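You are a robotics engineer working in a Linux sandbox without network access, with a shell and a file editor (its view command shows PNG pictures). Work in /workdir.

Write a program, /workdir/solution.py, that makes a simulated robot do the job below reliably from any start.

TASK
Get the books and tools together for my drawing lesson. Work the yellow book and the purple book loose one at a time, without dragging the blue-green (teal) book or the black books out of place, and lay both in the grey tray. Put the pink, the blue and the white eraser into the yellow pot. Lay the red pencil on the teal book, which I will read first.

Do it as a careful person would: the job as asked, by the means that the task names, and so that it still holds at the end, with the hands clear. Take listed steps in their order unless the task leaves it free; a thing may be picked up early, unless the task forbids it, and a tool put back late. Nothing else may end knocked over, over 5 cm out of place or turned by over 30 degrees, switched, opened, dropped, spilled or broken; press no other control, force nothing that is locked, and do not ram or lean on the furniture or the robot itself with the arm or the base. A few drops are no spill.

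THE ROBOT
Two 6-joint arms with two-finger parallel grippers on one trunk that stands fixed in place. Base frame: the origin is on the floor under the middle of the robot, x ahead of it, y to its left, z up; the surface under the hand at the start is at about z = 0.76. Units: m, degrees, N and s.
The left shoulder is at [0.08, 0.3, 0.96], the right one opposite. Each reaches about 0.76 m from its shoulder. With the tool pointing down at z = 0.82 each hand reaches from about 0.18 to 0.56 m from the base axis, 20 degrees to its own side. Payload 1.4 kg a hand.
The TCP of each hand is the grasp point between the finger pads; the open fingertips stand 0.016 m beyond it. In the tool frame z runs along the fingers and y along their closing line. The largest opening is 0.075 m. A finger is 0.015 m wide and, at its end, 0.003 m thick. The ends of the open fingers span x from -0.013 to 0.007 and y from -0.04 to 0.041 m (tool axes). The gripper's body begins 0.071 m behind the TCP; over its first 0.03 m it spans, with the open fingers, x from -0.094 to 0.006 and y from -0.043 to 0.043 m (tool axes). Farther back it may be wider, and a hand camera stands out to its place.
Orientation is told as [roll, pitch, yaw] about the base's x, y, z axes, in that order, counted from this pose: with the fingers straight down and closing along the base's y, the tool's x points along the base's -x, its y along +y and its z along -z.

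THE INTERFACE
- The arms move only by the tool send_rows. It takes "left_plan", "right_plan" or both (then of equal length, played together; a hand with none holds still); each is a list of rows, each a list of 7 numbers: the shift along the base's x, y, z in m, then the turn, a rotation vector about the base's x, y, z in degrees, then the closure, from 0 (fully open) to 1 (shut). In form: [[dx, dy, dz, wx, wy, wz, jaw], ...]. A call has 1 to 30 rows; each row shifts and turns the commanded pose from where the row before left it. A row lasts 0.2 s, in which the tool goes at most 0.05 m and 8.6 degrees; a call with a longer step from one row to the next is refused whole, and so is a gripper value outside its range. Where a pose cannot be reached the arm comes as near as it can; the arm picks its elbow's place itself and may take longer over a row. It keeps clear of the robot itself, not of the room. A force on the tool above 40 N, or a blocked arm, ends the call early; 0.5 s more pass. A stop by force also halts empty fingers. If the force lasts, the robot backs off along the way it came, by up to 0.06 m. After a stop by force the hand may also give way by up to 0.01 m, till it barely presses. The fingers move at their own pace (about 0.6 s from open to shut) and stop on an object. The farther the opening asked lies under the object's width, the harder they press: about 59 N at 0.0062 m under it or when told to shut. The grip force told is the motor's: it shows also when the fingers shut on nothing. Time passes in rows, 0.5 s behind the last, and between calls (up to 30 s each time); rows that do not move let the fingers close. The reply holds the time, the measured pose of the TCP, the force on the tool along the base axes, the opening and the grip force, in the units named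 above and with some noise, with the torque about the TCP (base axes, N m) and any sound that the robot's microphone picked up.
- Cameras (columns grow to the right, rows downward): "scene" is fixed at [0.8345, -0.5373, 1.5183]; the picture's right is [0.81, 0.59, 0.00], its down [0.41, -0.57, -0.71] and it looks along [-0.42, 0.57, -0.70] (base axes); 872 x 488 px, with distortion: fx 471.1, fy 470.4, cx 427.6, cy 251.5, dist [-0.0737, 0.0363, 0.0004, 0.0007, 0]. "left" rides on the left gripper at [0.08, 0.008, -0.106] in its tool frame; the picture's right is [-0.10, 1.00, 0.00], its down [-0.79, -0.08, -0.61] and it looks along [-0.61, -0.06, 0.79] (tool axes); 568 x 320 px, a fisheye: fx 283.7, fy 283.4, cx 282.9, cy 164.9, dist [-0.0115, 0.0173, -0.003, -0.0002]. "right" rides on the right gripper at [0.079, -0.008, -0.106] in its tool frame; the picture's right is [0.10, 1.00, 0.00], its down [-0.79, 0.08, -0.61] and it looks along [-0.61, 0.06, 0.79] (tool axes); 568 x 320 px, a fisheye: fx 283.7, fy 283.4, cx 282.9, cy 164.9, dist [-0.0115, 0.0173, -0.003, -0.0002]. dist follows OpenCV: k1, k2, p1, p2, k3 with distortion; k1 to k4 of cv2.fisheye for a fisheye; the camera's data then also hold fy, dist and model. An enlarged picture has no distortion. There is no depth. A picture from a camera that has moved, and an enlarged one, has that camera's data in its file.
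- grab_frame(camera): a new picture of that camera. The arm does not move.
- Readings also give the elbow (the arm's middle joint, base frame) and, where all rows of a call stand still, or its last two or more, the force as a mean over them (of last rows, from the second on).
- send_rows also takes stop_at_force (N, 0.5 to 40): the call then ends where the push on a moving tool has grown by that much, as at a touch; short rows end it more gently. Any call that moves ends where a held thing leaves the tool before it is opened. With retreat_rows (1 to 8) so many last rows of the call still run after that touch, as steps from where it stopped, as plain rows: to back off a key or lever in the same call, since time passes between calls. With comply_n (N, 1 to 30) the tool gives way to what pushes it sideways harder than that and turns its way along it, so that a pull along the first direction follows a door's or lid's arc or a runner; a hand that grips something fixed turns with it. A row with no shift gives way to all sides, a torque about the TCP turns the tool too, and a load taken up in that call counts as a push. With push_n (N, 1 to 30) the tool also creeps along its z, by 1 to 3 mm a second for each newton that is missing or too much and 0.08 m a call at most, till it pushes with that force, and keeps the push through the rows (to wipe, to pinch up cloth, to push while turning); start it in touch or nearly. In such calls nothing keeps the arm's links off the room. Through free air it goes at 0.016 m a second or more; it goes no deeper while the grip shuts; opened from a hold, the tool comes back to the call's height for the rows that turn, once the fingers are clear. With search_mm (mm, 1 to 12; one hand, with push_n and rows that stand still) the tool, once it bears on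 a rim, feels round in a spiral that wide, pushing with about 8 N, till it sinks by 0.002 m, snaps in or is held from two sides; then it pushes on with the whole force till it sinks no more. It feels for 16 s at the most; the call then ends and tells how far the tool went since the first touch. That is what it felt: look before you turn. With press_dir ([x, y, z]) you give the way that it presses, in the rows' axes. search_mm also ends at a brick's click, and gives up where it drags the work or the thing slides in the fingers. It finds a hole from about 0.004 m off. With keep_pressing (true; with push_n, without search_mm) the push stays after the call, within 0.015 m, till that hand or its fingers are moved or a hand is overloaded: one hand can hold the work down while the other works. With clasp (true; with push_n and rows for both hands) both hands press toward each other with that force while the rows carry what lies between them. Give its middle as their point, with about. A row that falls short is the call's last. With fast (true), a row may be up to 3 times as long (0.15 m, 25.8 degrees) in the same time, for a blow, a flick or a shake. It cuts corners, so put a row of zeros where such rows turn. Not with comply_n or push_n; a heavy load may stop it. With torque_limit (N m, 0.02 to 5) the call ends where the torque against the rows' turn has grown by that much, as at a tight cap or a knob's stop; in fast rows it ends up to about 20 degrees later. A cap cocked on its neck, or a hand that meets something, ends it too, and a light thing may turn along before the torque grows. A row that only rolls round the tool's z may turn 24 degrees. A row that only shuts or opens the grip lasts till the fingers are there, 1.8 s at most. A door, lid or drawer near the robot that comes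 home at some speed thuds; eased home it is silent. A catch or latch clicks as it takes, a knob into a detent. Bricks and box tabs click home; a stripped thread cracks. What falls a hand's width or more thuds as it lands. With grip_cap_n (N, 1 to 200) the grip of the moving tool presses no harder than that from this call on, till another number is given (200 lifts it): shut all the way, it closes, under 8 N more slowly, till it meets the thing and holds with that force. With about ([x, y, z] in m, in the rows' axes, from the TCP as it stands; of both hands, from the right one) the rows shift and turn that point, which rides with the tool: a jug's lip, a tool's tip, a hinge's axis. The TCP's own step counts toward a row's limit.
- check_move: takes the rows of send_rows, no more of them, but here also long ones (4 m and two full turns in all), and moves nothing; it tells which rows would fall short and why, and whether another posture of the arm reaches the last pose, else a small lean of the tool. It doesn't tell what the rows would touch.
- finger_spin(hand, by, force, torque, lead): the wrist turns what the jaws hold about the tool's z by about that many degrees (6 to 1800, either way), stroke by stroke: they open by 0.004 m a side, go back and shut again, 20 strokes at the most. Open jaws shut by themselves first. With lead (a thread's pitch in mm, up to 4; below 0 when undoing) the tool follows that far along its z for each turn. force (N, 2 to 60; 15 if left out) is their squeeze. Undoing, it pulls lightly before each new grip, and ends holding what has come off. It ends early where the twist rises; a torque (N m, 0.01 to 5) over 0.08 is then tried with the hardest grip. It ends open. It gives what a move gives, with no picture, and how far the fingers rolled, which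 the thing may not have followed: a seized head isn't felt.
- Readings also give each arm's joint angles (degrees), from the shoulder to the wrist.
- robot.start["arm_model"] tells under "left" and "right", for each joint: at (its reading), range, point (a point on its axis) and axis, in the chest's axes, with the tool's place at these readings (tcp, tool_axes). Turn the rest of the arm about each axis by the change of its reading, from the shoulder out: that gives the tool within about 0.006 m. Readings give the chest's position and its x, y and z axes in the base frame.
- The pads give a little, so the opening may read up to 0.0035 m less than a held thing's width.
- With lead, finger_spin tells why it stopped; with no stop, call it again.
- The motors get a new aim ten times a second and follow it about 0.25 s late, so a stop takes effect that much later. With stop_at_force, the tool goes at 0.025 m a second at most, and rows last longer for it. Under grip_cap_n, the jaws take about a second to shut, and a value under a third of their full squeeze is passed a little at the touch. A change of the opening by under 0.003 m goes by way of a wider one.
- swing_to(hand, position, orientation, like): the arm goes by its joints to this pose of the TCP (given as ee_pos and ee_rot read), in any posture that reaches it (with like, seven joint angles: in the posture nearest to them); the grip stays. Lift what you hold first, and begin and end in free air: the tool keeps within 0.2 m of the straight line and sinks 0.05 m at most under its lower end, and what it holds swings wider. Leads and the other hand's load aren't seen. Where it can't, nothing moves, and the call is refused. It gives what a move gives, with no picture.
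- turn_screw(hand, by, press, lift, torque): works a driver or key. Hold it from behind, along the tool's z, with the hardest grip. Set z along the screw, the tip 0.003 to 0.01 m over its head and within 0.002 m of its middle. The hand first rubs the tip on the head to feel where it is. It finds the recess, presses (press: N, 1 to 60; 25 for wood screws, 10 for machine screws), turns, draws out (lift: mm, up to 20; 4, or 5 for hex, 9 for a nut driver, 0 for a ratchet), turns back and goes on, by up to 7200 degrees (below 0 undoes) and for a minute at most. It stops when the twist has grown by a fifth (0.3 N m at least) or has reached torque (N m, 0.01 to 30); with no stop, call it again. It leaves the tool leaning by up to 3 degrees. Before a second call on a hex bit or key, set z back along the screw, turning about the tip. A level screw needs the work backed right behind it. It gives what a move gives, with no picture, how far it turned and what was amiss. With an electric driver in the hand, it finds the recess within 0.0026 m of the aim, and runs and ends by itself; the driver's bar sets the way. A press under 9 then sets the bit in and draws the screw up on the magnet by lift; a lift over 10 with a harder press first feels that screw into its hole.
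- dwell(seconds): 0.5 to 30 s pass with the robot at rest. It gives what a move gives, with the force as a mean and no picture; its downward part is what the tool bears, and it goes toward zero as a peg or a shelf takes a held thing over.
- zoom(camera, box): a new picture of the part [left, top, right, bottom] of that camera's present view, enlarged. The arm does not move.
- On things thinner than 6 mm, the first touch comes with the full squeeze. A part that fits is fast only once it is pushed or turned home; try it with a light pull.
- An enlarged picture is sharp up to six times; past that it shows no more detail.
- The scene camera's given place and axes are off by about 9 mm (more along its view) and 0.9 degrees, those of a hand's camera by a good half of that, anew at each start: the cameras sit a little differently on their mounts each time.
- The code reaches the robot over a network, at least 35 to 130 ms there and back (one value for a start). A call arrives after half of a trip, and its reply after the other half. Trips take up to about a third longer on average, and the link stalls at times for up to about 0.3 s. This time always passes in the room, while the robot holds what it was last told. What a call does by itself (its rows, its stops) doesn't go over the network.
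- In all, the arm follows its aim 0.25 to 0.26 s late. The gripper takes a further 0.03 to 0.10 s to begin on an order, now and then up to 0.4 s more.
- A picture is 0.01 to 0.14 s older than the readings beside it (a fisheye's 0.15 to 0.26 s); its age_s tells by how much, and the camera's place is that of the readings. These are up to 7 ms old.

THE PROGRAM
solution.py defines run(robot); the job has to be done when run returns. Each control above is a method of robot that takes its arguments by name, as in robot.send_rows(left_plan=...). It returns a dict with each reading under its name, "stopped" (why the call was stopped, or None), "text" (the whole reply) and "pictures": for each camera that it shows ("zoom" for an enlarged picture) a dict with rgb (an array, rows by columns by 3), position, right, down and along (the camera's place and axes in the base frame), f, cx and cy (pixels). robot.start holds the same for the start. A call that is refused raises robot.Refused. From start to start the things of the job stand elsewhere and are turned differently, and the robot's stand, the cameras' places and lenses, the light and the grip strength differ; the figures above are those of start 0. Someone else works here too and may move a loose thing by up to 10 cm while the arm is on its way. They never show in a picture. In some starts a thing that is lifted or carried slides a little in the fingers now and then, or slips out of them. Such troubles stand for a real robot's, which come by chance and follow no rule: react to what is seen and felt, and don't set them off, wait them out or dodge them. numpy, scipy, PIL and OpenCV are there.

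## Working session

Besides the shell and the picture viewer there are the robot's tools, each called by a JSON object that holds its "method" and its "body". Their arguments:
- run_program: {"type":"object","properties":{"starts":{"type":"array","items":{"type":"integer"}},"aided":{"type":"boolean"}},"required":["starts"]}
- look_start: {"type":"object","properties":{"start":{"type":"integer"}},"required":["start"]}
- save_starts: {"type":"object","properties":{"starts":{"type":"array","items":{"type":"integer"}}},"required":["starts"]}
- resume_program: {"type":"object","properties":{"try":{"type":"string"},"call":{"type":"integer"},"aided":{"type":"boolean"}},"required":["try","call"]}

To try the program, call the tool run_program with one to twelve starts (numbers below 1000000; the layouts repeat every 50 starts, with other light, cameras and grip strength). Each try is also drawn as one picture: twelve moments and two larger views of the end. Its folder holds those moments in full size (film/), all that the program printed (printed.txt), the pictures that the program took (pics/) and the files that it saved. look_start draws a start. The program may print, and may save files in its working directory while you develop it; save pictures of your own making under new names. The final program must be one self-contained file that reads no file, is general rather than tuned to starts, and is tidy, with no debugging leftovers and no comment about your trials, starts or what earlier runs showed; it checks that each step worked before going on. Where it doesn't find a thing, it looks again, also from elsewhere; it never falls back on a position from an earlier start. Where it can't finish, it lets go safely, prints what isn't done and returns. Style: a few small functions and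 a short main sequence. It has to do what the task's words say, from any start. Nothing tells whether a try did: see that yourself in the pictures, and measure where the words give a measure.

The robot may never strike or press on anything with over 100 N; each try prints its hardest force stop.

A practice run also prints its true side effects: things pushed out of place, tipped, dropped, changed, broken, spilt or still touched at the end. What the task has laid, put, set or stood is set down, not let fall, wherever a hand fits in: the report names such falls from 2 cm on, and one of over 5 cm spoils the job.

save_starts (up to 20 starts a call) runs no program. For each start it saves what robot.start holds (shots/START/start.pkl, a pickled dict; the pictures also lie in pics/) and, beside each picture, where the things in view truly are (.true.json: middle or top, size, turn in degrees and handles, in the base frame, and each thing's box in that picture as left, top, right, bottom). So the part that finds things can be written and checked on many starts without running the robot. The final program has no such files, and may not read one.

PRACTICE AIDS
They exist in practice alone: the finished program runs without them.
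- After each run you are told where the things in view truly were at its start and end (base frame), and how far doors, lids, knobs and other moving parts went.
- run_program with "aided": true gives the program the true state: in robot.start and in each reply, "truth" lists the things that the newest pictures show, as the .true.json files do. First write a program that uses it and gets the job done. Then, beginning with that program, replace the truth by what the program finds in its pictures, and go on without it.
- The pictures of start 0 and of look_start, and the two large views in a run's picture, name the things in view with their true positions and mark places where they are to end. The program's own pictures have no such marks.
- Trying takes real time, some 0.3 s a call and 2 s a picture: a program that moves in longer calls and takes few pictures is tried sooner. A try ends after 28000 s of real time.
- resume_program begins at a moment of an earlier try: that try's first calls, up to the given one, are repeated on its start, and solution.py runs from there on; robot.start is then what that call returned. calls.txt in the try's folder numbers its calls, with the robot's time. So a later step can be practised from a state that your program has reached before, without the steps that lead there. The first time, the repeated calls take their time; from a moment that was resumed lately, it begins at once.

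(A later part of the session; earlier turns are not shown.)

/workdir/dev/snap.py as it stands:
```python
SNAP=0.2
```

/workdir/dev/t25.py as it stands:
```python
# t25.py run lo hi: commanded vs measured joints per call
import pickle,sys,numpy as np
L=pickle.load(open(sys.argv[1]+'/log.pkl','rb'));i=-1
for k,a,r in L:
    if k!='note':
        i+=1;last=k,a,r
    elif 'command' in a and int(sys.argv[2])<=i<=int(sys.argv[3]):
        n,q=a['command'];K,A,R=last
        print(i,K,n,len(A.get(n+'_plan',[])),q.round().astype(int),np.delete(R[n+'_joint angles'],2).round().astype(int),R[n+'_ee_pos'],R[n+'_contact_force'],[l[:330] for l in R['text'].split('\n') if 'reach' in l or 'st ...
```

```bash
cd /workdir && cat src/f_small.py src/g_main.py
```

```text
# ---------------------------------------------------------------- erasers and pencil

PADS = np.array([-0.002, 0, 0.01])  # where the fingers hold a small thing
SPARE = 0.018  # how much wider than a small thing the fingers open
GENTLE = 20  # N


class Grasp(namedtuple("Grasp", "spot yaw lean tilt width")):
    """The hand on a thing that lies at a spot. It leans about the line that it closes along, and tilts across that."""

    def pose(self):
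        axes = turn(along(self.yaw), self.tilt) @ aim(self.yaw, 90 - self.lean)
        pose = Pose(self.spot - axes @ PADS, axes)
        return pose.moved(Z * (self.spot[2] + 0.002 - pose.hand(self.width)[:, 2].min()))

    def above(self, height=0.06):
        pose = self.pose()
        return pose.moved(height / 2 * (Z - pose.axes[:, 2]))

    def room(self, thing):
        points = self.pose().hand(self.width + SPARE)
        return min((other.distance(points) for other in thing.others(self.spot[2])), default=1)

    def awkwardness(self, thing):
        return abs(self.tilt) + 45 * np.exp(-self.room(thing) / 0.006)


def best_grasp(choices, thing):
    """Of these costs, arms and grasps: the arm and grasp within reach that are cheap, upright and have room."""
    for _, arm, grasp in sorted(choices, key=lambda choice: choice[0] + choice[2].awkwardness(thing)):
        poses = grasp.above(), grasp.pose()
        if grasp.room(thing) > -0.015 and arm.reaches(*poses) and arm.clears_body(*poses):
            print("   grasp", arm.name, grasp.spot, np.round(grasp[1:], 3), "room %.3f" % grasp.room(thing))  #DBG
            return arm, grasp
    raise Failed(f"there is no room or reach for the {thing.name}")


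def ways_to_take(arms, taker, thing):
    """Costs, arms and grasps. Cheapest is the taker's hand square across the thing's width."""
    spot = thing.top - Z * thing.size[2]
    angles = product((0, 18, -18, 90), (0, 180), range(-20, 41, 10), (0, 8, -8, 16, -16))
    for arm, (skew, flip, lean, tilt) in product(arms, angles):
        width = thing.size[int(skew < 90)]
        if skew < 90 or (width < 0.065 and width * abs(tilt) < 0.4):
            cost = 0.3 * abs(lean + 10) + 14 * (skew != 0) + 12 * (skew == 90) + 25 * (arm is not taker)
            yield cost, arm, Grasp(spot, thing.yaw + skew + flip, lean, tilt, width)


def ways_to_shift(arm, thing, grasp):
    """Costs, arms and grasps at free spots between the arms, no nearer to the desk's edge than other things lie."""
    others, inward = thing.others(TABLE), along(DESK.heading)
    nearest = min(grasp.spot @ inward, *(other.top @ inward for other in others))
    spots = [np.array([(nearest + depth - y * inward[1]) / inward[0], y, TABLE])
             for depth, y in product((0.01, 0.04, 0.07), np.linspace(-0.08, 0.08, 5))]
    for spot, yaw in product(spots, range(0, 360, 30)):
        yield -2000 * min(other.distance(spot) for other in others), arm, grasp._replace(spot=spot, yaw=yaw)


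def check_hold(arm, thing, grasp):
    if not thing.size[2] - 0.004 < arm.read("grip_width") < grasp.width + 0.008:
        raise Failed(f"the {thing.name} is not in the fingers")


def pick_up(arm, thing, grasp):
    """Takes the thing, after a last look from just above it."""
    arm.travel(grasp.above()._replace(opening=min(OPEN, grasp.width + SPARE)))
    top, yaw = thing.top, thing.yaw
    found = locate(thing, [arm.look()], top, 0.025)
    if not found or np.linalg.norm(thing.top - top) > 0.008 + thing.size[0] / 8 or abs(wrap(thing.yaw - yaw, 180)) > 15:
        raise Failed(f"the {thing.name} has moved")
    grasp = grasp._replace(spot=grasp.spot + thing.top - top, yaw=grasp.yaw + wrap(thing.yaw - yaw, 180))
    arm.touch_down(grasp.above(0.022), grasp.pose())
    snap("down %s" % ((grasp.pose().position - arm.pose().position) * 1000).round())  #DBG
    arm.taken = thing, grasp
    arm.grip(0, GENTLE)
    arm.go(grasp.above(), step=0.015)
    snap("picked")  #DBG
    check_hold(arm, thing, grasp)


def carry(arm, thing, pose):
    """Takes the thing to a pose, no higher than need be. Should it slip out, it is to be sought under the hand."""
    others = thing.others(TABLE)
    try:
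        arm.travel(pose, max(other.top[2] for other in others) + 0.04)
    finally:
        hand = arm.pose().position
        floor = TEAL.top[2] if TEAL in others and TEAL.distance(hand - Z) < 0 else TABLE
        thing.top = np.r_[hand[:2], floor + thing.size[2]]


def set_down(arm, thing, grasp):
    carry(arm, thing, grasp.above())
    arm.touch_down(grasp.above(0.022), grasp.pose())
    check_hold(arm, thing, grasp)
    snap("set %s" % ((grasp.pose().position - arm.pose().position) * 1000).round())  #DBG
    arm.grip(min(OPEN, grasp.width + 0.012))
    arm.go(grasp.above(), step=0.012)
    snap("left it")  #DBG
    thing.top = grasp.spot + Z * thing.size[2]


def fetch(arms, taker, thing):
    """Gets the thing into the taker's hand, held by its width. If need be, it is first moved to a free spot."""
    for _ in range(3):
        find(taker, thing)
        arm, grasp = best_grasp(ways_to_take(arms, taker, thing), thing)
        if arm is not taker:
            park(taker)
        pick_up(arm, thing, grasp)
        if arm is taker and grasp.width == thing.size[1]:
            return grasp
        set_down(arm, thing, best_grasp(ways_to_shift(arm, thing, grasp), thing)[1])
        if arm is not taker:
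            park(arm)
    raise Failed(f"the {thing.name} cannot be taken")


def over_pot(arm, eraser):
    """Brings the eraser over the pot, and looks at the rim from there. Tells the pose with the eraser in the rim."""
    for _ in range(3):
        top, axes = POT.top, aim(bearing(POT.top - arm.points[0]), 71)
        carry(arm, eraser, Pose(top + 0.045 * Z - axes @ PADS, axes))
        if not locate(POT, [arm.look()], top, 0.03):
            find(arm, POT)
        elif np.linalg.norm(POT.top - top) < 0.012:
            return Pose((POT.top + top) / 2 - axes @ PADS, axes)
    raise Failed("the pot's rim is not to be seen")


def eraser_to_pot(arms, eraser):
    """Dips the eraser into the pot, lower end first and as deep as the fingers go, and lets go of it there."""
    arm = arm_for(arms, POT.top, eraser.top)
    find(arm, POT)
    if POT.distance(eraser.top) < 0 and not look_round(arm, eraser, eraser.top):
        return  # it slipped out over the pot, and lies nowhere round it
    grasp = fetch(arms, arm, eraser)
    rim = over_pot(arm, eraser)
    aside = 0.016 * np.sin(np.radians(19 - grasp.lean)) * along(bearing(rim.axes[:, 2]))
    dip = 0.03 * Z + aside, 0.008 * Z + aside, -0.005 * Z, -0.032 * Z
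    arm.settle(*map(rim.moved, dip), step=0.006, within=0.008)
    snap("deep %s" % ((rim.position - arm.pose().position) * 1000).round())  #DBG
    view = arm.look()
    print("   wall", POT.likeness(cv2.getRectSubPix(view.rgb, (15, 15), view.pixels(POT.top - 0.08 * Z))).mean())  #DBG
    if POT.likeness(cv2.getRectSubPix(view.rgb, (15, 15), view.pixels(POT.top - 0.08 * Z))).mean() < 0:
        raise Failed("the fingers are not in the pot")
    check_hold(arm, eraser, grasp)
    arm.grip(arm.read("grip_width") + 0.006)
    if arm.grip(0, GENTLE) > 0.005:
        raise Failed(f"the {eraser.name} did not go down into the pot")
    arm.go(rim.moved(0.04 * Z), step=0.01)
    snap("out")  #DBG


def pencil_on_book():
    return PENCIL.top[2] > TEAL.top[2] and PENCIL.juts_from(TEAL) < 0.01


def pencil_to_book(arms):
    """Lays the pencil on the middle of the teal book."""
    arm = arm_for(arms, TEAL.top)
    find(arm, TEAL)
    if not pencil_on_book():
        grasp = fetch(arms, arm, PENCIL)
        spot = TEAL.top - 0.015 * along(DESK.heading)
        ways = [(0, arm, grasp._replace(spot=spot, yaw=TEAL.yaw + skew + flip, tilt=tilt))
                for skew, flip, tilt in product((0, 30, -30, 60, -60), (0, 180), range(-40, 41, 8))]
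        set_down(arm, PENCIL, best_grasp(ways, PENCIL)[1])
    find(arm, PENCIL)
    if not pencil_on_book():
        raise Failed("the pencil does not lie on the teal book")


# ---------------------------------------------------------------- the job

def let_go(arm):
    """Frees the hand, setting down what it holds."""
    if arm.holds() and arm.taken:
        set_down(arm, *arm.taken)
    elif arm.holds():
        arm.grip(OPEN)


def withdraw(arm):
    """Backs the hand out of whatever it is at, and takes it out of the way."""
    pose = arm.pose()
    if pose.axes[2, 2] > -0.88:
        arm.go(pose.moved(-0.07 * pose.axes[:, 2]), step=0.015)
    park(arm)


def attempt(arms, step, *details):
    """Tries a step up to seven times. Tells whether it worked."""
    troubles = Failed, arms[0].robot.Refused, cv2.error
    for _ in range(7):
        try:
            if any(arm.holds() for arm in arms):
                raise Failed("a hand is not free")
            step(arms, *details)
            return True
        except troubles as trouble:
            print("Trouble:", trouble)
            snap("trouble")  #DBG
        for arm, clear_up in product(arms, (let_go, withdraw)):
            with suppress(*troubles):
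                clear_up(arm)
    return False


def stand_clear(arms):
    for arm in arms:
        park(arm)


def run(robot):
    arms = Arm(robot, "left"), Arm(robot, "right")
    done = dict.fromkeys([YELLOW, PURPLE, *ERASERS, PENCIL], False)
    if attempt(arms, get_bearings):
        done[YELLOW] = attempt(arms, book_to_tray, YELLOW, PURPLE, TRAY_FLOOR)
        done[PURPLE] = done[YELLOW] and attempt(arms, book_to_tray, PURPLE, TEAL, TRAY_FLOOR + THICKNESS)
        for eraser in ERASERS:
            done[eraser] = attempt(arms, eraser_to_pot, eraser)
        done[PENCIL] = done[PURPLE] and attempt(arms, pencil_to_book)
    attempt(arms, stand_clear)
    undone = [thing.name for thing in done if not done[thing]]
    print("Not in its place:", ", ".join(undone) or "nothing")
```

```bash
cd /workdir && cat runs/039_start40/out.txt; ls runs/039_start40; python dev/t25.py runs/039_start40 70 90; cat /tmp/resume.py; cat dev/hook.py; cat /tmp/snap.py
```

```text
   [7] seen tray 0.39 [0.505 0.366 0.825] 136.0 err [-4. -2.  0.]
   [14] seen yellow book 0.69 [0.243 0.555 0.93 ] 134.0 err [-3. -5.  0.]
   [19] at edge rows 10 w 0.0626 f [-1.1, 1.9, -0.7]
   [22] slid rows 15 w 0.0343 f [1.3, -2.6, 5.6] | yellow book [0.214, 0.558, 0.917] [0.896, 0.938]
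   [25] let go rows 6 w 0.0623 f [1.8, -1.4, 1.7] | yellow book [0.213, 0.557, 0.913] [0.896, 0.93]
   [33] seen yellow book 0.68 [0.207 0.549 0.93 ] 134.0 err [-6. -8.  0.]
   [40] at edge rows 3 w 0.0626 f [-3.8, 2.3, -2.0] | yellow book [0.221, 0.56, 0.913] [0.896, 0.93]
   [43] down rows 30 w 0.0339 f [-2.6, -2.0, 0.0] | yellow book [0.524, 0.383, 0.824] [0.764, 0.884]
   [50] lowered rows 8 w 0.0742 f [2.8, -1.0, -2.9] | tray [0.511, 0.37, 0.792] [0.76, 0.825] | yellow book [0.545, 0.394, 0.781] [0.764, 0.798]
   [52] out rows 6 w 0.0483 f [-0.5, 0.1, -3.1]
   [60] seen yellow book 0.78 [0.539 0.393 0.798] 135.3 err [-6. -1.  0.]
   [67] seen tray 0.41 [0.505 0.371 0.825] 135.5 err [-6.  1.  0.]
   [74] seen purple book 0.77 [0.257 0.569 0.896] 136.0 err [-3. -5.  0.]
   [79] at edge rows 8 w 0.0626 f [-2.8, -0.7, 3.3]
   [82] slid rows 14 w 0.0343 f [1.3, 2.1, 1.7] | purple book [0.231, 0.571, 0.883] [0.862, 0.904]
  ! 85 send_rows ["left hand out of reach, approached as far as the arm can: row 3 (row 3: the arm would meet the robot's body; short by 0.009 m and 1.0 degrees)"]
Trouble the left arm does not reach
   [87] trouble rows 8 w 0.0623 f [-1.4, -1.0, -0.6] | purple book [0.23, 0.57, 0.879] [0.862, 0.896]
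cpu 5
calls.txt
film
film.png
log.pkl
out.txt
pics
printed.txt
snaps0.png
solution.py
72 send_rows left 11 [-43 -20  97  84 100 -35] [-43 -20  97  84 100 -34] [0.1685, 0.4714, 1.0899] [0.3, -0.2, 0.3] []
75 send_rows right 6 [-60   1  99  71  92   0] [-60   1  99  71  92   0] [0.1897, -0.536, 0.9946] [0.5, 0.6, -0.5] []
76 send_rows left 27 [-109   29  137   44    8  -23] [-109   28  137   44    8  -22] [0.1585, 0.5148, 0.8915] [0.6, 1.2, 1.8] []
77 send_rows left 7 [-103   20  154   -9    7   23] [-103   20  154   -8    8   23] [0.1815, 0.5115, 0.882] [-1.5, 1.4, -4.0] []
78 send_rows left 3 [-103   19  154  -10    7   25] [-103   20  154  -10    8   26] [0.1829, 0.5112, 0.8846] [-1.0, 0.8, -3.0] []
79 send_rows left 8 [-95  28 162 -64  12  63] [-95  28 161 -62  12  61] [0.2122, 0.5214, 0.8808] [-2.8, -0.7, 3.3] []
81 send_rows left 2 [-95  28 162 -64  12  63] [-95  28 161 -62  12  62] [0.2123, 0.522, 0.8807] [-2.0, 0.1, -0.4] []
82 send_rows left 14 [-105   24  147   10    7    8] [-104   23  147   10    5    7] [0.1756, 0.5185, 0.889] [1.3, 2.1, 1.7] []
84 send_rows left 2 [-105   24  147   10    7    8] [-104   24  146   10    6    7] [0.1747, 0.5187, 0.8865] [0.3, 1.7, 0.8] []
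85 send_rows left 8 [-118   40  127   77   14  -56] [-106   26  144   20    6    1] [0.1695, 0.5192, 0.8865] [3.1, 1.5, 3.3] ["left hand out of reach, approached as far as the arm can: row 3 (row 3: the arm would meet the robot's body; short by 0.009 m and 1.0 degrees)"]
86 dwell left 0 [-106   26  144   20    6    1] [-106   26  144   20    6    1] [0.1695, 0.5192, 0.8865] [1.8, 1.7, 3.1] []


def resume(robot):
    from numpy import array
    robot.start = dict({'arm_model': {'left': {'at': [-58.68, 1.76, 0.0, 100.87, 77.32, 90.23, -58.67], 'range': [[-148.0, 173.0], [-88.0, 118.0], [0.0, 0.0], [2.0, 175.0], [-88.0, 88.0], [2.0, 178.0], [-118.0, 118.0]], 'point': [[0.06, 0.3, -0.0409], [0.0704, 0.3171, 0.0], [0.0704, 0.3171, 0.0], [0.0746, 0.324, 0.2639], [0.2057, 0.5394, 0.2689], [0.2263, 0.5732, 0.1949], [0.2056, 0.5396, 0.1596]], 'axis': [[0.0, 0.0, -1.0], [-0.8543, 0.5199, 0.0], [0.0, 0.0, 0.0], [-0.8543, 0.5199, 0.0], [-0.8543, 0.5199, 0.0], [0.5199, 0.8543, 0.0008], [0.003, -0.0028, 1.0]], 'slides': [False, False, False, False, False, False, False], 'tcp': [0.1612, 0.5399, 0.0287], 'tool_axes': [[-1.0, -0.0002, 0.003], [-0.0002, 1.0, 0.0028], [-0.003, 0.0028, -1.0]]}, 'right': {'at': [0.35, 26.74, 0.0, 93.24, 59.44, 89.71, -0.14], 'range': [[-148.0, 173.0], [-88.0, 118.0], [0.0, 0.0], [2.0, 175.0], [-88.0, 88.0], [2.0, 178.0], [-118.0, 118.0]], 'point': [[0.06, -0.3, -0.0409], [0.08, -0.2999, 0.0], [0.08, -0.2999, 0.0], [0.1988, -0.2991, 0.2358], [0.441, -0.2977, 0.1653], [0.4812, -0.2975, 0.0917], [0.4421, -0.2975, 0.056]], 'axis': [[0.0, 0.0, 1.0], [-0.006, 1.0, 0.0], [0.0, 0.0, 0.0], [-0.006, 1.0, 0.0], [-0.006, 1.0, 0.0], [-0.9999, -0.006, -0.01], [0.01, 0.0051, -0.9999]], 'slides': [False, False, False, False, False, False, False], 'tcp': [0.3994, -0.2972, -0.0754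], 'tool_axes': [[-0.9999, -0.0085, -0.01], [-0.0086, 1.0, 0.005], [0.01, 0.0051, -0.9999]]}}, 'chest position': [0.0001, 0.0, 0.9599], 'left_ee_pos': [0.1445, 0.426, 1.095], 'left_ee_rot': [30.2, -16.6, 5.5], 'left_contact_force': [-0.1, 0.8, 3.0], 'left_mean force': [-0.22, 1.02, 2.06], 'left_ft_torque': [-0.07, -0.01, 0.03], 'left_grip_width': 0.0, 'left_grasp_force': 40.9, 'left_joint angles': [-24.6, -36.8, 0.0, 106.7, 84.5, 113.3, -19.9], 'left_elbow': [-0.0658, 0.2422, 1.1711], 'right_ee_pos': [0.19, -0.5354, 0.9942], 'right_ee_rot': [-2.4, -8.3, -59.4], 'right_contact_force': [-0.9, -1.4, 0.7], 'right_mean force': [0.47, -0.15, -0.12], 'right_ft_torque': [0.05, -0.01, 0.01], 'right_grip_width': 0.0749, 'right_grasp_force': 0.1, 'right_joint angles': [-59.6, 1.3, 0.0, 99.2, 71.2, 92.3, -0.2], 'right_elbow': [0.0729, -0.3219, 1.224]}, pictures=dict(scene=dict({'position': array([1.2727, 0.1237, 1.2685]), 'right': array([0.0137, 0.9999, 0.    ]), 'down': array([ 0.3703, -0.0051, -0.9289]), 'along': array([-0.9288,  0.0127, -0.3704]), 'f': 605.1, 'cx': 427.6, 'cy': 251.5, 'fy': 604.2, 'dist': array([-0.0737,  0.0363,  0.0004,  0.0007,  0.    ]), 'model': 'radial', 'age_s': 0.133}, rgb=np.zeros((488, 872, 3)))))
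    arms = Arm(robot, "left"), Arm(robot, "right"); robot.rows = 0; robot.last = robot.start
    for a in arms:
        a.zero, a.mount, a.shift = map(np.array, {'left': [[-0.5996790213651347, -0.3248500276585165, -0.31252900069330886, -2.2763783756298603, 0.1962418190464943, -2.026585068254821], [0.010553226909098299, 0.0018384524199186625, -0.006225181320338175, 0.3075599046738959, -0.30894898308873314, -0.029779748493640203], [-0.01004617525146656, -0.0073321388166804335, -0.0006550906492152064]], 'right': [[-0.902453201751011, -0.5492923419390021, 0.4073438224421913, 3.0841316560687324, -2.980774718292942, -5.596670031513885], [0.00023380652249016957, 0.006709782248704868, -0.006813748305387858, -0.06035955752399813, -0.5022668789197937, 0.3541868716163156], [0.017809357017725846, 0.0022726288491756175, -0.0032626664231378832]]}[a.name]); a.opening = {'left': 0.0, 'right': 0.075}[a.name]; a.command = np.array({'left': [-24.51856509041203, -36.77138898580006, 106.78275153853725, 84.58948574414038, 113.66741949716237, -20.476860437743714], 'right': [-59.67512500121564, 1.1005404760632405, 99.1547970891274, 71.01938142655527, 92.49352102099526, 0.03864068714614264]}.get(a.name, a.command))
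    for t in THINGS:
        for src in {'yellow book': ([0.26, 0.592, 0.896], 139.84054660820092), 'tray': ([0.5031686314768788, 0.36425358989910384, 0.825], 135.51697415268166), 'pot': ([0.38573870651400327, 0.0924178029218593, 0.86], 0.0), 'pink eraser': ([0.22792480455429404, 0.3755399891741049, 0.773], 99.31268448934269), 'blue eraser': ([0.47969149080186846, 0.05055762704361119, 0.771], 114.59155902616465), 'white eraser': ([0.5436043236334751, 0.03326167955759285, 0.772], 103.67807721414897), 'red pencil': ([0.060012758629416685, 0.26339033543713664, 0.767], 89.26079334669666)}, {'yellow book': ([0.24289111699729105, 0.5551033094596207, 0.93], 134.01385716619254), 'tray': ([0.5031686314768788, 0.36425358989910384, 0.825], 135.51697415268166), 'pot': ([0.38573870651400327, 0.0924178029218593, 0.86], 0.0), 'pink eraser': ([0.22792480455429404, 0.3755399891741049, 0.773], 99.31268448934269), 'blue eraser': ([0.47969149080186846, 0.05055762704361119, 0.771], 114.59155902616465), 'white eraser': ([0.5436043236334751, 0.03326167955759285, 0.772], 103.67807721414897), 'red pencil': ([0.060012758629416685, 0.26339033543713664, 0.767], 89.26079334669666)}:
            if t.name in src:
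                t.top, t.yaw = np.array(src[t.name][0]), src[t.name][1]
                if t in (YELLOW, PURPLE) and t.origin is None:
                    t.origin = edge_of(t, 1, 20); b = THINGS[THINGS.index(t) + 1]; b.top, b.yaw = t.top + [.02, 0, -.034], t.yaw
    return arms
SNAP = 0.25
def run(robot):
    arms = resume(robot); DESK.heading = 44; YELLOW.origin = None; PENCIL.top = np.array([.288, .221, .767])
    for a in (YELLOW, PURPLE, TRAY_FLOOR), (PURPLE, TEAL, TRAY_FLOOR + THICKNESS):
        try: book_to_tray(arms, *a)
        except Failed as e: print("Trouble", e); snap("trouble"); break


# ======================= dev logging =======================
import pickle as _pk, traceback as _tb, time as _tm
np.set_printoptions(precision=3, suppress=True, linewidth=200)
import builtins as _b
_OUT = open('out.txt', 'w')
def print(*a):
    _b.print(*a, file=_OUT, flush=True)
    if str(a[0]).startswith(('Trouble', 'Not in')): _b.print('[%d]' % PROXY.n, ' '.join(map(str, a))[:110])
LOG = []; TRUTH = {}; SHOWN = {}; SNAPS = []
SNAP = globals().get('SNAP', 0)
_NM = {'tray': 'drawing tray', 'pot': 'pencil pot', 'pink eraser': 'big eraser', 'blue eraser': 'small eraser', 'white eraser': 'eraser', 'red pencil': 'two B pencil'}
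def _truth(r):
    T = r.get('truth', []); books = [t for t in T if t['name'] == 'book' and t['size'][2] > .23]
    for t in T:
        for k, v in _NM.items():
            if t['name'] == v: TRUTH[k] = t
        if t['name'] == 'book' and t['size'][2] < .225 and t['centre'][2] > .83: TRUTH['teal book'] = t
    if len(books) == 2 and 'yellow book' not in TRUTH: TRUTH['purple book'], TRUTH['yellow book'] = sorted(books, key=lambda t: t['centre'][2])
    elif len(books) == 2:
        d = lambda t, k: np.linalg.norm(np.subtract(t['centre'], TRUTH[k]['centre']))
        if min(d(books[0], 'yellow book'), d(books[1], 'purple book')) > min(d(books[1], 'yellow book'), d(books[0], 'purple book')): books.reverse()
        TRUTH['yellow book'], TRUTH['purple book'] = books
class _Proxy:
    def __init__(s, r): s._r = r; s.start = r.start; s.Refused = r.Refused; LOG.append(('start', {}, r.start)); s.n = 0; s.last = r.start; _truth(r.start); SHOWN.update(TRUTH); s.hand = 'right'
    def __getattr__(s, k):
        def f(**a):
            if s.n > 600: raise SystemExit('dev cap')
            r = getattr(s._r, k)(**a); LOG.append((k, a, r)); s.n += 1; _truth(r)
            if 'left_ee_pos' in r: s.last = r
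            if k == 'send_rows': s.hand = 'left' if 'left_plan' in a else 'right'; s.rows = len(a[s.hand + '_plan'])
            odd = [l[:200] for l in r['text'].split('\n') if not l.startswith(('left_', 'right_', 'chest', 't:', 'stops so', 'taken', 'zoom', 'grip')) and 'allow' not in l and 'times; it has' not in l]
            if odd and k != 'zoom' and (k != 'check_move' or 'short' in r['text']): print('  !', s.n, k, odd)
            return r
        return f
def note(**a): LOG.append(('note', a, {}))
def seen(thing, score, top, n):
    t = TRUTH.get(thing.name); ok = score > thing.least; p = thing.top if ok else top
    note(seen=(thing.name, score, p, thing.yaw), n=n)
    print('   [%d] %s %s %.2f' % (PROXY.n, 'seen' if ok else 'NOT SEEN', thing.name + ' SIDE' * (n < 0), score), p, round(thing.yaw, 1), '' if t is None else 'err %s' % ((p - np.r_[t['centre'][:2], t['foot_top_z'][1]]) * 1000).round())
def snap(label, picture=True):
    r = PROXY.last; h = PROXY.hand; o = '   [%d] %s rows %d w %.4f f %s' % (PROXY.n, label, PROXY.rows, r[h + '_grip_width'], r[h + '_contact_force'])
    if SNAP and picture:
        v = View(PROXY.start['pictures']['scene']); p = np.array(r[h + '_ee_pos']); u = v.pixels(p); k = int(SNAP * 470 / np.linalg.norm(p - v.position))
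        x, y = int(np.clip(u[0], k, 871 - k)), int(np.clip(u[1], k * .75, 487 - k * .75))
        im = PROXY.zoom(camera='scene', box=[x - k, y - int(k * .75), x + k, y + int(k * .75)])['pictures']['zoom']['rgb']
        im = cv2.resize((255 * (im[..., ::-1] / 255.) ** .6).astype('uint8'), (360, 270), interpolation=cv2.INTER_AREA); cv2.putText(im, '%d %s' % (PROXY.n, label[:12]), (3, 14), 0, .5, (0, 255, 0), 1); SNAPS.append(im)
    for k, t in TRUTH.items():
        if k in SHOWN and np.abs(np.subtract(t['centre'], SHOWN[k]['centre'])).max() > .0015: o += ' | %s %s %s' % (k, t['centre'], t['foot_top_z']); SHOWN[k] = t
        SHOWN.setdefault(k, t)
    print(o)
_run = run
def run(robot):
    global PROXY
    PROXY = _Proxy(robot)
    try: _run(PROXY)
    finally:
        _pk.dump(LOG, open('log.pkl', 'wb')); print('cpu', round(_tm.process_time()))
        for n in range(0, len(SNAPS), 20):
            ims = SNAPS[n:n + 20]; ims += [ims[0] * 0] * (-len(ims) % 5); cv2.imwrite('snaps%d.png' % (n // 20), np.vstack([np.hstack(ims[i:i + 5]) for i in range(0, len(ims), 5)]))
SNAP = 0.22
```

```bash
cd /workdir && cat dev/t24.py; cat dev/t25.py; cat dev/rl.py; cat dev/mkresume.py; cat dev/end.py
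```

```text
exec(open('dev/rl.py').read())
S=pickle.load(open('shots/40/start.pkl','rb'));a=Arm(Fake(S),'left')
R=turn(Z,45)
def hold(mid,skew,pitch,z=.913):
    frame=turn(Z,45)@turn(Y,pitch);axes=frame@aim(skew,0,90);return Pose(R@np.r_[mid,z]-TIP*axes[:,2],axes)
for mid,z in ((.46,.267),1.02),((.46,.267),.913),((.478,.24),.913),((.506,.222),.913),((.47,.222),.913),((.47,.242),.913),((.424,.287),.913),((.424,.287),1.02),((.492,.242),.913),((.492,.242),.98):
    o=[]
    for skew in -20,-25,-30:
        p=hold(mid,skew,10,z);q,e=a.solve(p);o.append('%s %2.0f'%(' '.join('%4d'%x for x in q),e*1000))
    print(mid,z,'r %.3f'%np.hypot(*(p.position-a.points[0])[:2]),' | '.join(o))
# t25.py run lo hi: commanded vs measured joints per call
import pickle,sys,numpy as np
L=pickle.load(open(sys.argv[1]+'/log.pkl','rb'));i=-1
for k,a,r in L:
    if k!='note':
        i+=1;last=k,a,r
    elif 'command' in a and int(sys.argv[2])<=i<=int(sys.argv[3]):
        n,q=a['command'];K,A,R=last
        print(i,K,n,len(A.get(n+'_plan',[])),q.round().astype(int),np.delete(R[n+'_joint angles'],2).round().astype(int),R[n+'_ee_pos'],R[n+'_contact_force'],[l[:330] for l in R['text'].split('\n') if 'reach' in l or 'stopped' in l])
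# reload a run: arms with calibration, views by call number
import glob,time,os
def seen(*a): pass
def note(**a): pass
exec(''.join(l for f in sorted(glob.glob('src/*.py')) for l in open(f) if '#DBG' not in l))
exec(open('dev/ld.py').read())
_NM = {'tray': 'drawing tray', 'pot': 'pencil pot', 'pink eraser': 'big eraser', 'blue eraser': 'small eraser', 'white eraser': 'eraser', 'red pencil': 'two B pencil'}
def reload(d):
    L=pickle.load(open(d+'/log.pkl','rb')); A={n:Arm(Fake(L[0][2]),n) for n in('left','right')}
    for k,a,r in L:
        if k=='note' and 'cal' in a: n,z,m,s=a['cal'];A[n].zero,A[n].mount,A[n].shift=z,m,s
    V={};T={};TT={};S=[];i=-1;last=None
    for k,a,r in L:
        if k=='note':
            if 'seen' in a:S.append((i,*a['seen']))
            continue
        i+=1
        for t in r.get('truth',[]):
            for kk,v in _NM.items():
                if t['name']==v:T[kk]=t
        if k=='grab_frame' and a['camera']!='scene':
            n=a['camera'];q=np.delete(last[n+'_joint angles'],2);V[i]=A[n].view(r['pictures'][n],q,np.array(last[n+'_grip_width']));TT[i]=dict(T);V[i].arm=A[n];V[i].q=q;V[i].width=last[n+'_grip_width']
        if 'left_ee_pos' in r:last=r
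    return A,V,TT,S
# mkresume.py run call  -> /tmp/resume.py : defines resume(robot) -> arms with the state of that moment
import sys,pickle,numpy as np
d,n=sys.argv[1],int(sys.argv[2]);L=pickle.load(open(d+'/log.pkl','rb'));i=-1;cal={};th={};last=None;op={'left':0,'right':0};cmd={};first={}
for k,a,r in L:
    if k=='note':
        if 'cal' in a: cal[a['cal'][0]]=[x.tolist() for x in a['cal'][1:]]
        if 'seen' in a and a['seen'][1]>.36: th[a['seen'][0]]=(a['seen'][2].tolist(),float(a['seen'][3]));first.setdefault(a['seen'][0],th[a['seen'][0]])
        if 'command' in a: cmd[a['command'][0]]=a['command'][1].tolist()
        continue
    i+=1
    if i>n:break
    if 'left_ee_pos' in r:last={x:y for x,y in r.items() if x.startswith(('left_','right_'))}
    for h in op:
        if k=='send_rows' and h+'_plan' in a: op[h]=(1-a[h+'_plan'][-1][6])*.075
S={k:L[0][2][k] for k in('arm_model','chest position')};S.update(last)
sc={k:v for k,v in L[0][2]['pictures']['scene'].items() if k!='rgb'}
open('/tmp/resume.py','w').write(f'''

def resume(robot):
    from numpy import array
    robot.start = dict({S!r}, pictures=dict(scene=dict({sc!r}, rgb=np.zeros((488, 872, 3)))))
    arms = Arm(robot, "left"), Arm(robot, "right"); robot.rows = 0; robot.last = robot.start
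    for a in arms:
        a.zero, a.mount, a.shift = map(np.array, {cal!r}[a.name]); a.opening = {op!r}[a.name]; a.command = np.array({cmd!r}.get(a.name, a.command))
    for t in THINGS:
        for src in {first!r}, {th!r}:
            if t.name in src:
                t.top, t.yaw = np.array(src[t.name][0]), src[t.name][1]
                if t in (YELLOW, PURPLE) and t.origin is None:
                    t.origin = edge_of(t, 1, 20); b = THINGS[THINGS.index(t) + 1]; b.top, b.yaw = t.top + [.02, 0, -.034], t.yaw
    return arms
''')
import sys,glob,cv2,numpy as np
T=[]
for d in sys.argv[1:]:
    r=cv2.imread(sorted(glob.glob(d+'/pics/*_right.png'))[-1]);s=cv2.imread(sorted(glob.glob(d+'/film/*.png'))[-1])
    g=lambda im,p:(255*np.clip(im/np.percentile(im,99),0,1)**p).astype('uint8')
    r=cv2.resize(g(cv2.GaussianBlur(r[:210,180:390],(0,0),1),.5),(250,250));h,w=s.shape[:2];s=cv2.resize(g(s[int(h*.35):,int(w*.1):int(w*.95)],.6),(560,250),interpolation=cv2.INTER_AREA)
    t=np.hstack([r,s]);cv2.putText(t,d.split('start')[1],(255,22),0,.8,(0,255,0),2);T.append(t)
T+=[T[0]*0]*(len(T)%2);cv2.imwrite('/tmp/end.png',np.vstack([np.hstack(T[i:i+2]) for i in range(0,len(T),2)]))
```

View /workdir/runs/039_start40/film.png

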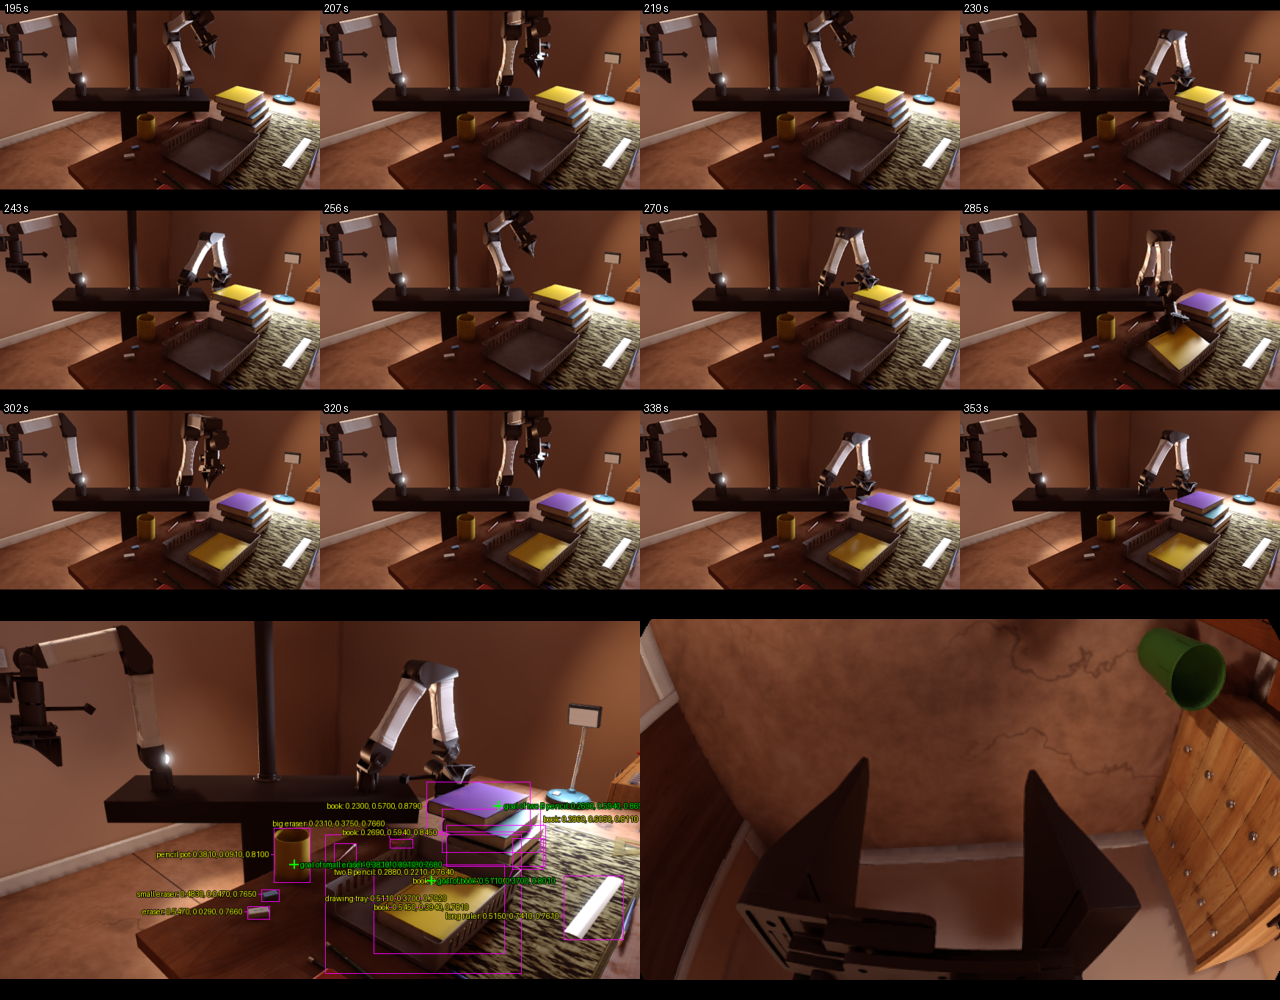

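```bash
cd /workdir && python dev/t25.py runs/039_start40 14 55
```

```text
15 send_rows right 6 [-60   1  99  71  92   0] [-60   1  99  71  92   0] [0.19, -0.5357, 0.9943] [0.2, -1.2, 0.1] []
16 send_rows left 29 [-113   30  130   77   12  -49] [-113   28  131   76   12  -47] [0.1436, 0.5044, 0.9292] [2.3, -0.7, 1.2] []
17 send_rows left 6 [-107   21  138   54    8  -26] [-108   21  139   51    9  -22] [0.1654, 0.502, 0.9188] [-2.6, 1.3, -2.2] []
18 send_rows left 3 [-107   20  139   54    8  -24] [-107   19  140   51    9  -22] [0.1668, 0.5008, 0.9225] [-2.5, 1.0, -3.2] []
19 send_rows left 10 [-99  10 156 -14   8  37] [-99  10 156 -14   9  36] [0.196, 0.5102, 0.9156] [-1.1, 1.9, -0.7] []
21 send_rows left 2 [-99  10 156 -14   8  37] [-99  10 156 -14   9  37] [0.1965, 0.5098, 0.9155] [0.2, 0.1, 0.2] []
22 send_rows left 15 [-109   26  134   62    9  -35] [-108   25  135   64    7  -37] [0.1618, 0.5067, 0.9272] [1.3, -2.6, 5.6] []
24 send_rows left 2 [-109   26  134   62    9  -35] [-109   25  135   62    9  -34] [0.1598, 0.5063, 0.9228] [1.6, -1.7, 1.6] []
25 send_rows left 6 [-122   33  126   86   19  -58] [-121   32  126   87   19  -58] [0.1071, 0.501, 0.9298] [1.8, -1.4, 1.7] []
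27 send_rows right 6 [-60   1  99  71  92   0] [-60   1  99  71  92   0] [0.1899, -0.5358, 0.9944] [-0.3, 1.3, -1.7] []
28 send_rows left 23 [-52 -34 101  85  91   4] [-51 -34 102  85  91   4] [0.1509, 0.4128, 1.0919] [-1.8, 0.9, -1.4] []
31 send_rows left 12 [-24 -37 107  85 114 -19] [-24 -37 106  86 114 -18] [0.1409, 0.4236, 1.0957] [-0.4, 1.5, 2.9] []
34 send_rows right 6 [-60   1  99  71  92   0] [-60   1  99  71  92   0] [0.1901, -0.5359, 0.9946] [-1.1, 0.4, -0.2] []
35 send_rows left 29 [-121   31  126   85   21  -53] [-121   30  126   85   20  -53] [0.1081, 0.5009, 0.9332] [1.3, 1.2, 2.9] []
36 send_rows left 6 [-116   27  132   75   17  -44] [-116   27  132   75   17  -44] [0.1311, 0.4951, 0.9242] [-3.1, 1.2, -1.8] []
37 send_rows left 3 [-116   26  132   75   16  -44] [-116   27  132   75   17  -44] [0.1318, 0.4956, 0.9253] [0.2, -0.1, -1.5] []
38 send_rows left 11 [-103   16  143   26   10    6] [-104   16  143   26   11    6] [0.1745, 0.5212, 0.9102] [-3.3, 2.1, -3.4] []
39 send_rows left 3 [-103   14  144   25   10    8] [-104   15  144   24   11    8] [0.1757, 0.5196, 0.9114] [-4.4, 2.0, -2.0] []
40 send_rows left 3 [-103   14  144   24   10    8] [-104   14  144   23   11    9] [0.1769, 0.5182, 0.9123] [-3.8, 2.3, -2.0] []
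42 send_rows left 2 [-103   14  144   24   10    8] [-103   14  144   24    7    7] [0.1792, 0.5166, 0.9238] [0.7, -1.8, 0.7] []
43 send_rows left 30 [-14  22 147 -53  85 111] [-14  22 148 -48  86 108] [0.4873, 0.3507, 0.8548] [-2.6, -2.0, 0.0] []
45 send_rows left 5 [-15  24 144 -47  82 113] [-15  24 145 -43  83 111] [0.4933, 0.3538, 0.846] [-3.9, -1.9, -1.2] []
46 send_rows left 5 [-17  26 140 -40  79 114] [-16  26 142 -36  80 113] [0.492, 0.3519, 0.8265] [-3.3, -2.9, -1.8] []
47 send_rows left 6 [-18  29 137 -36  77 115] [-17  29 137 -35  77 114] [0.5127, 0.3607, 0.8339] [-1.7, 0.0, 1.6] []
48 send_rows left 5 [-17  28 137 -32  77 116] [-17  29 137 -33  77 116] [0.5073, 0.3583, 0.8276] [2.4, 0.8, -3.4] []
49 send_rows left 6 [-17  27 138 -28  77 116] [-17  28 138 -29  77 116] [0.4935, 0.3522, 0.8164] [3.2, 1.2, -4.0] []
50 send_rows left 8 [-20  21 143 -24  75 114] [-20  22 143 -24  76 114] [0.4606, 0.3576, 0.8208] [2.8, -1.0, -2.9] []
52 send_rows left 6 [-19   3 140  -3  76 115] [-19   4 140  -3  76 114] [0.45, 0.3512, 0.8945] [-0.5, 0.1, -3.1] []
54 send_rows right 6 [-60   1  99  71  92   0] [-60   1  99  71  92   0] [0.19, -0.5359, 0.9947] [-0.6, 1.5, 0.2] []
55 send_rows left 23 [-9 16 78 76 90  1] [-9 16 78 76 90  2] [0.3964, 0.3496, 1.0118] [-3.3, -0.6, -2.9] []
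```

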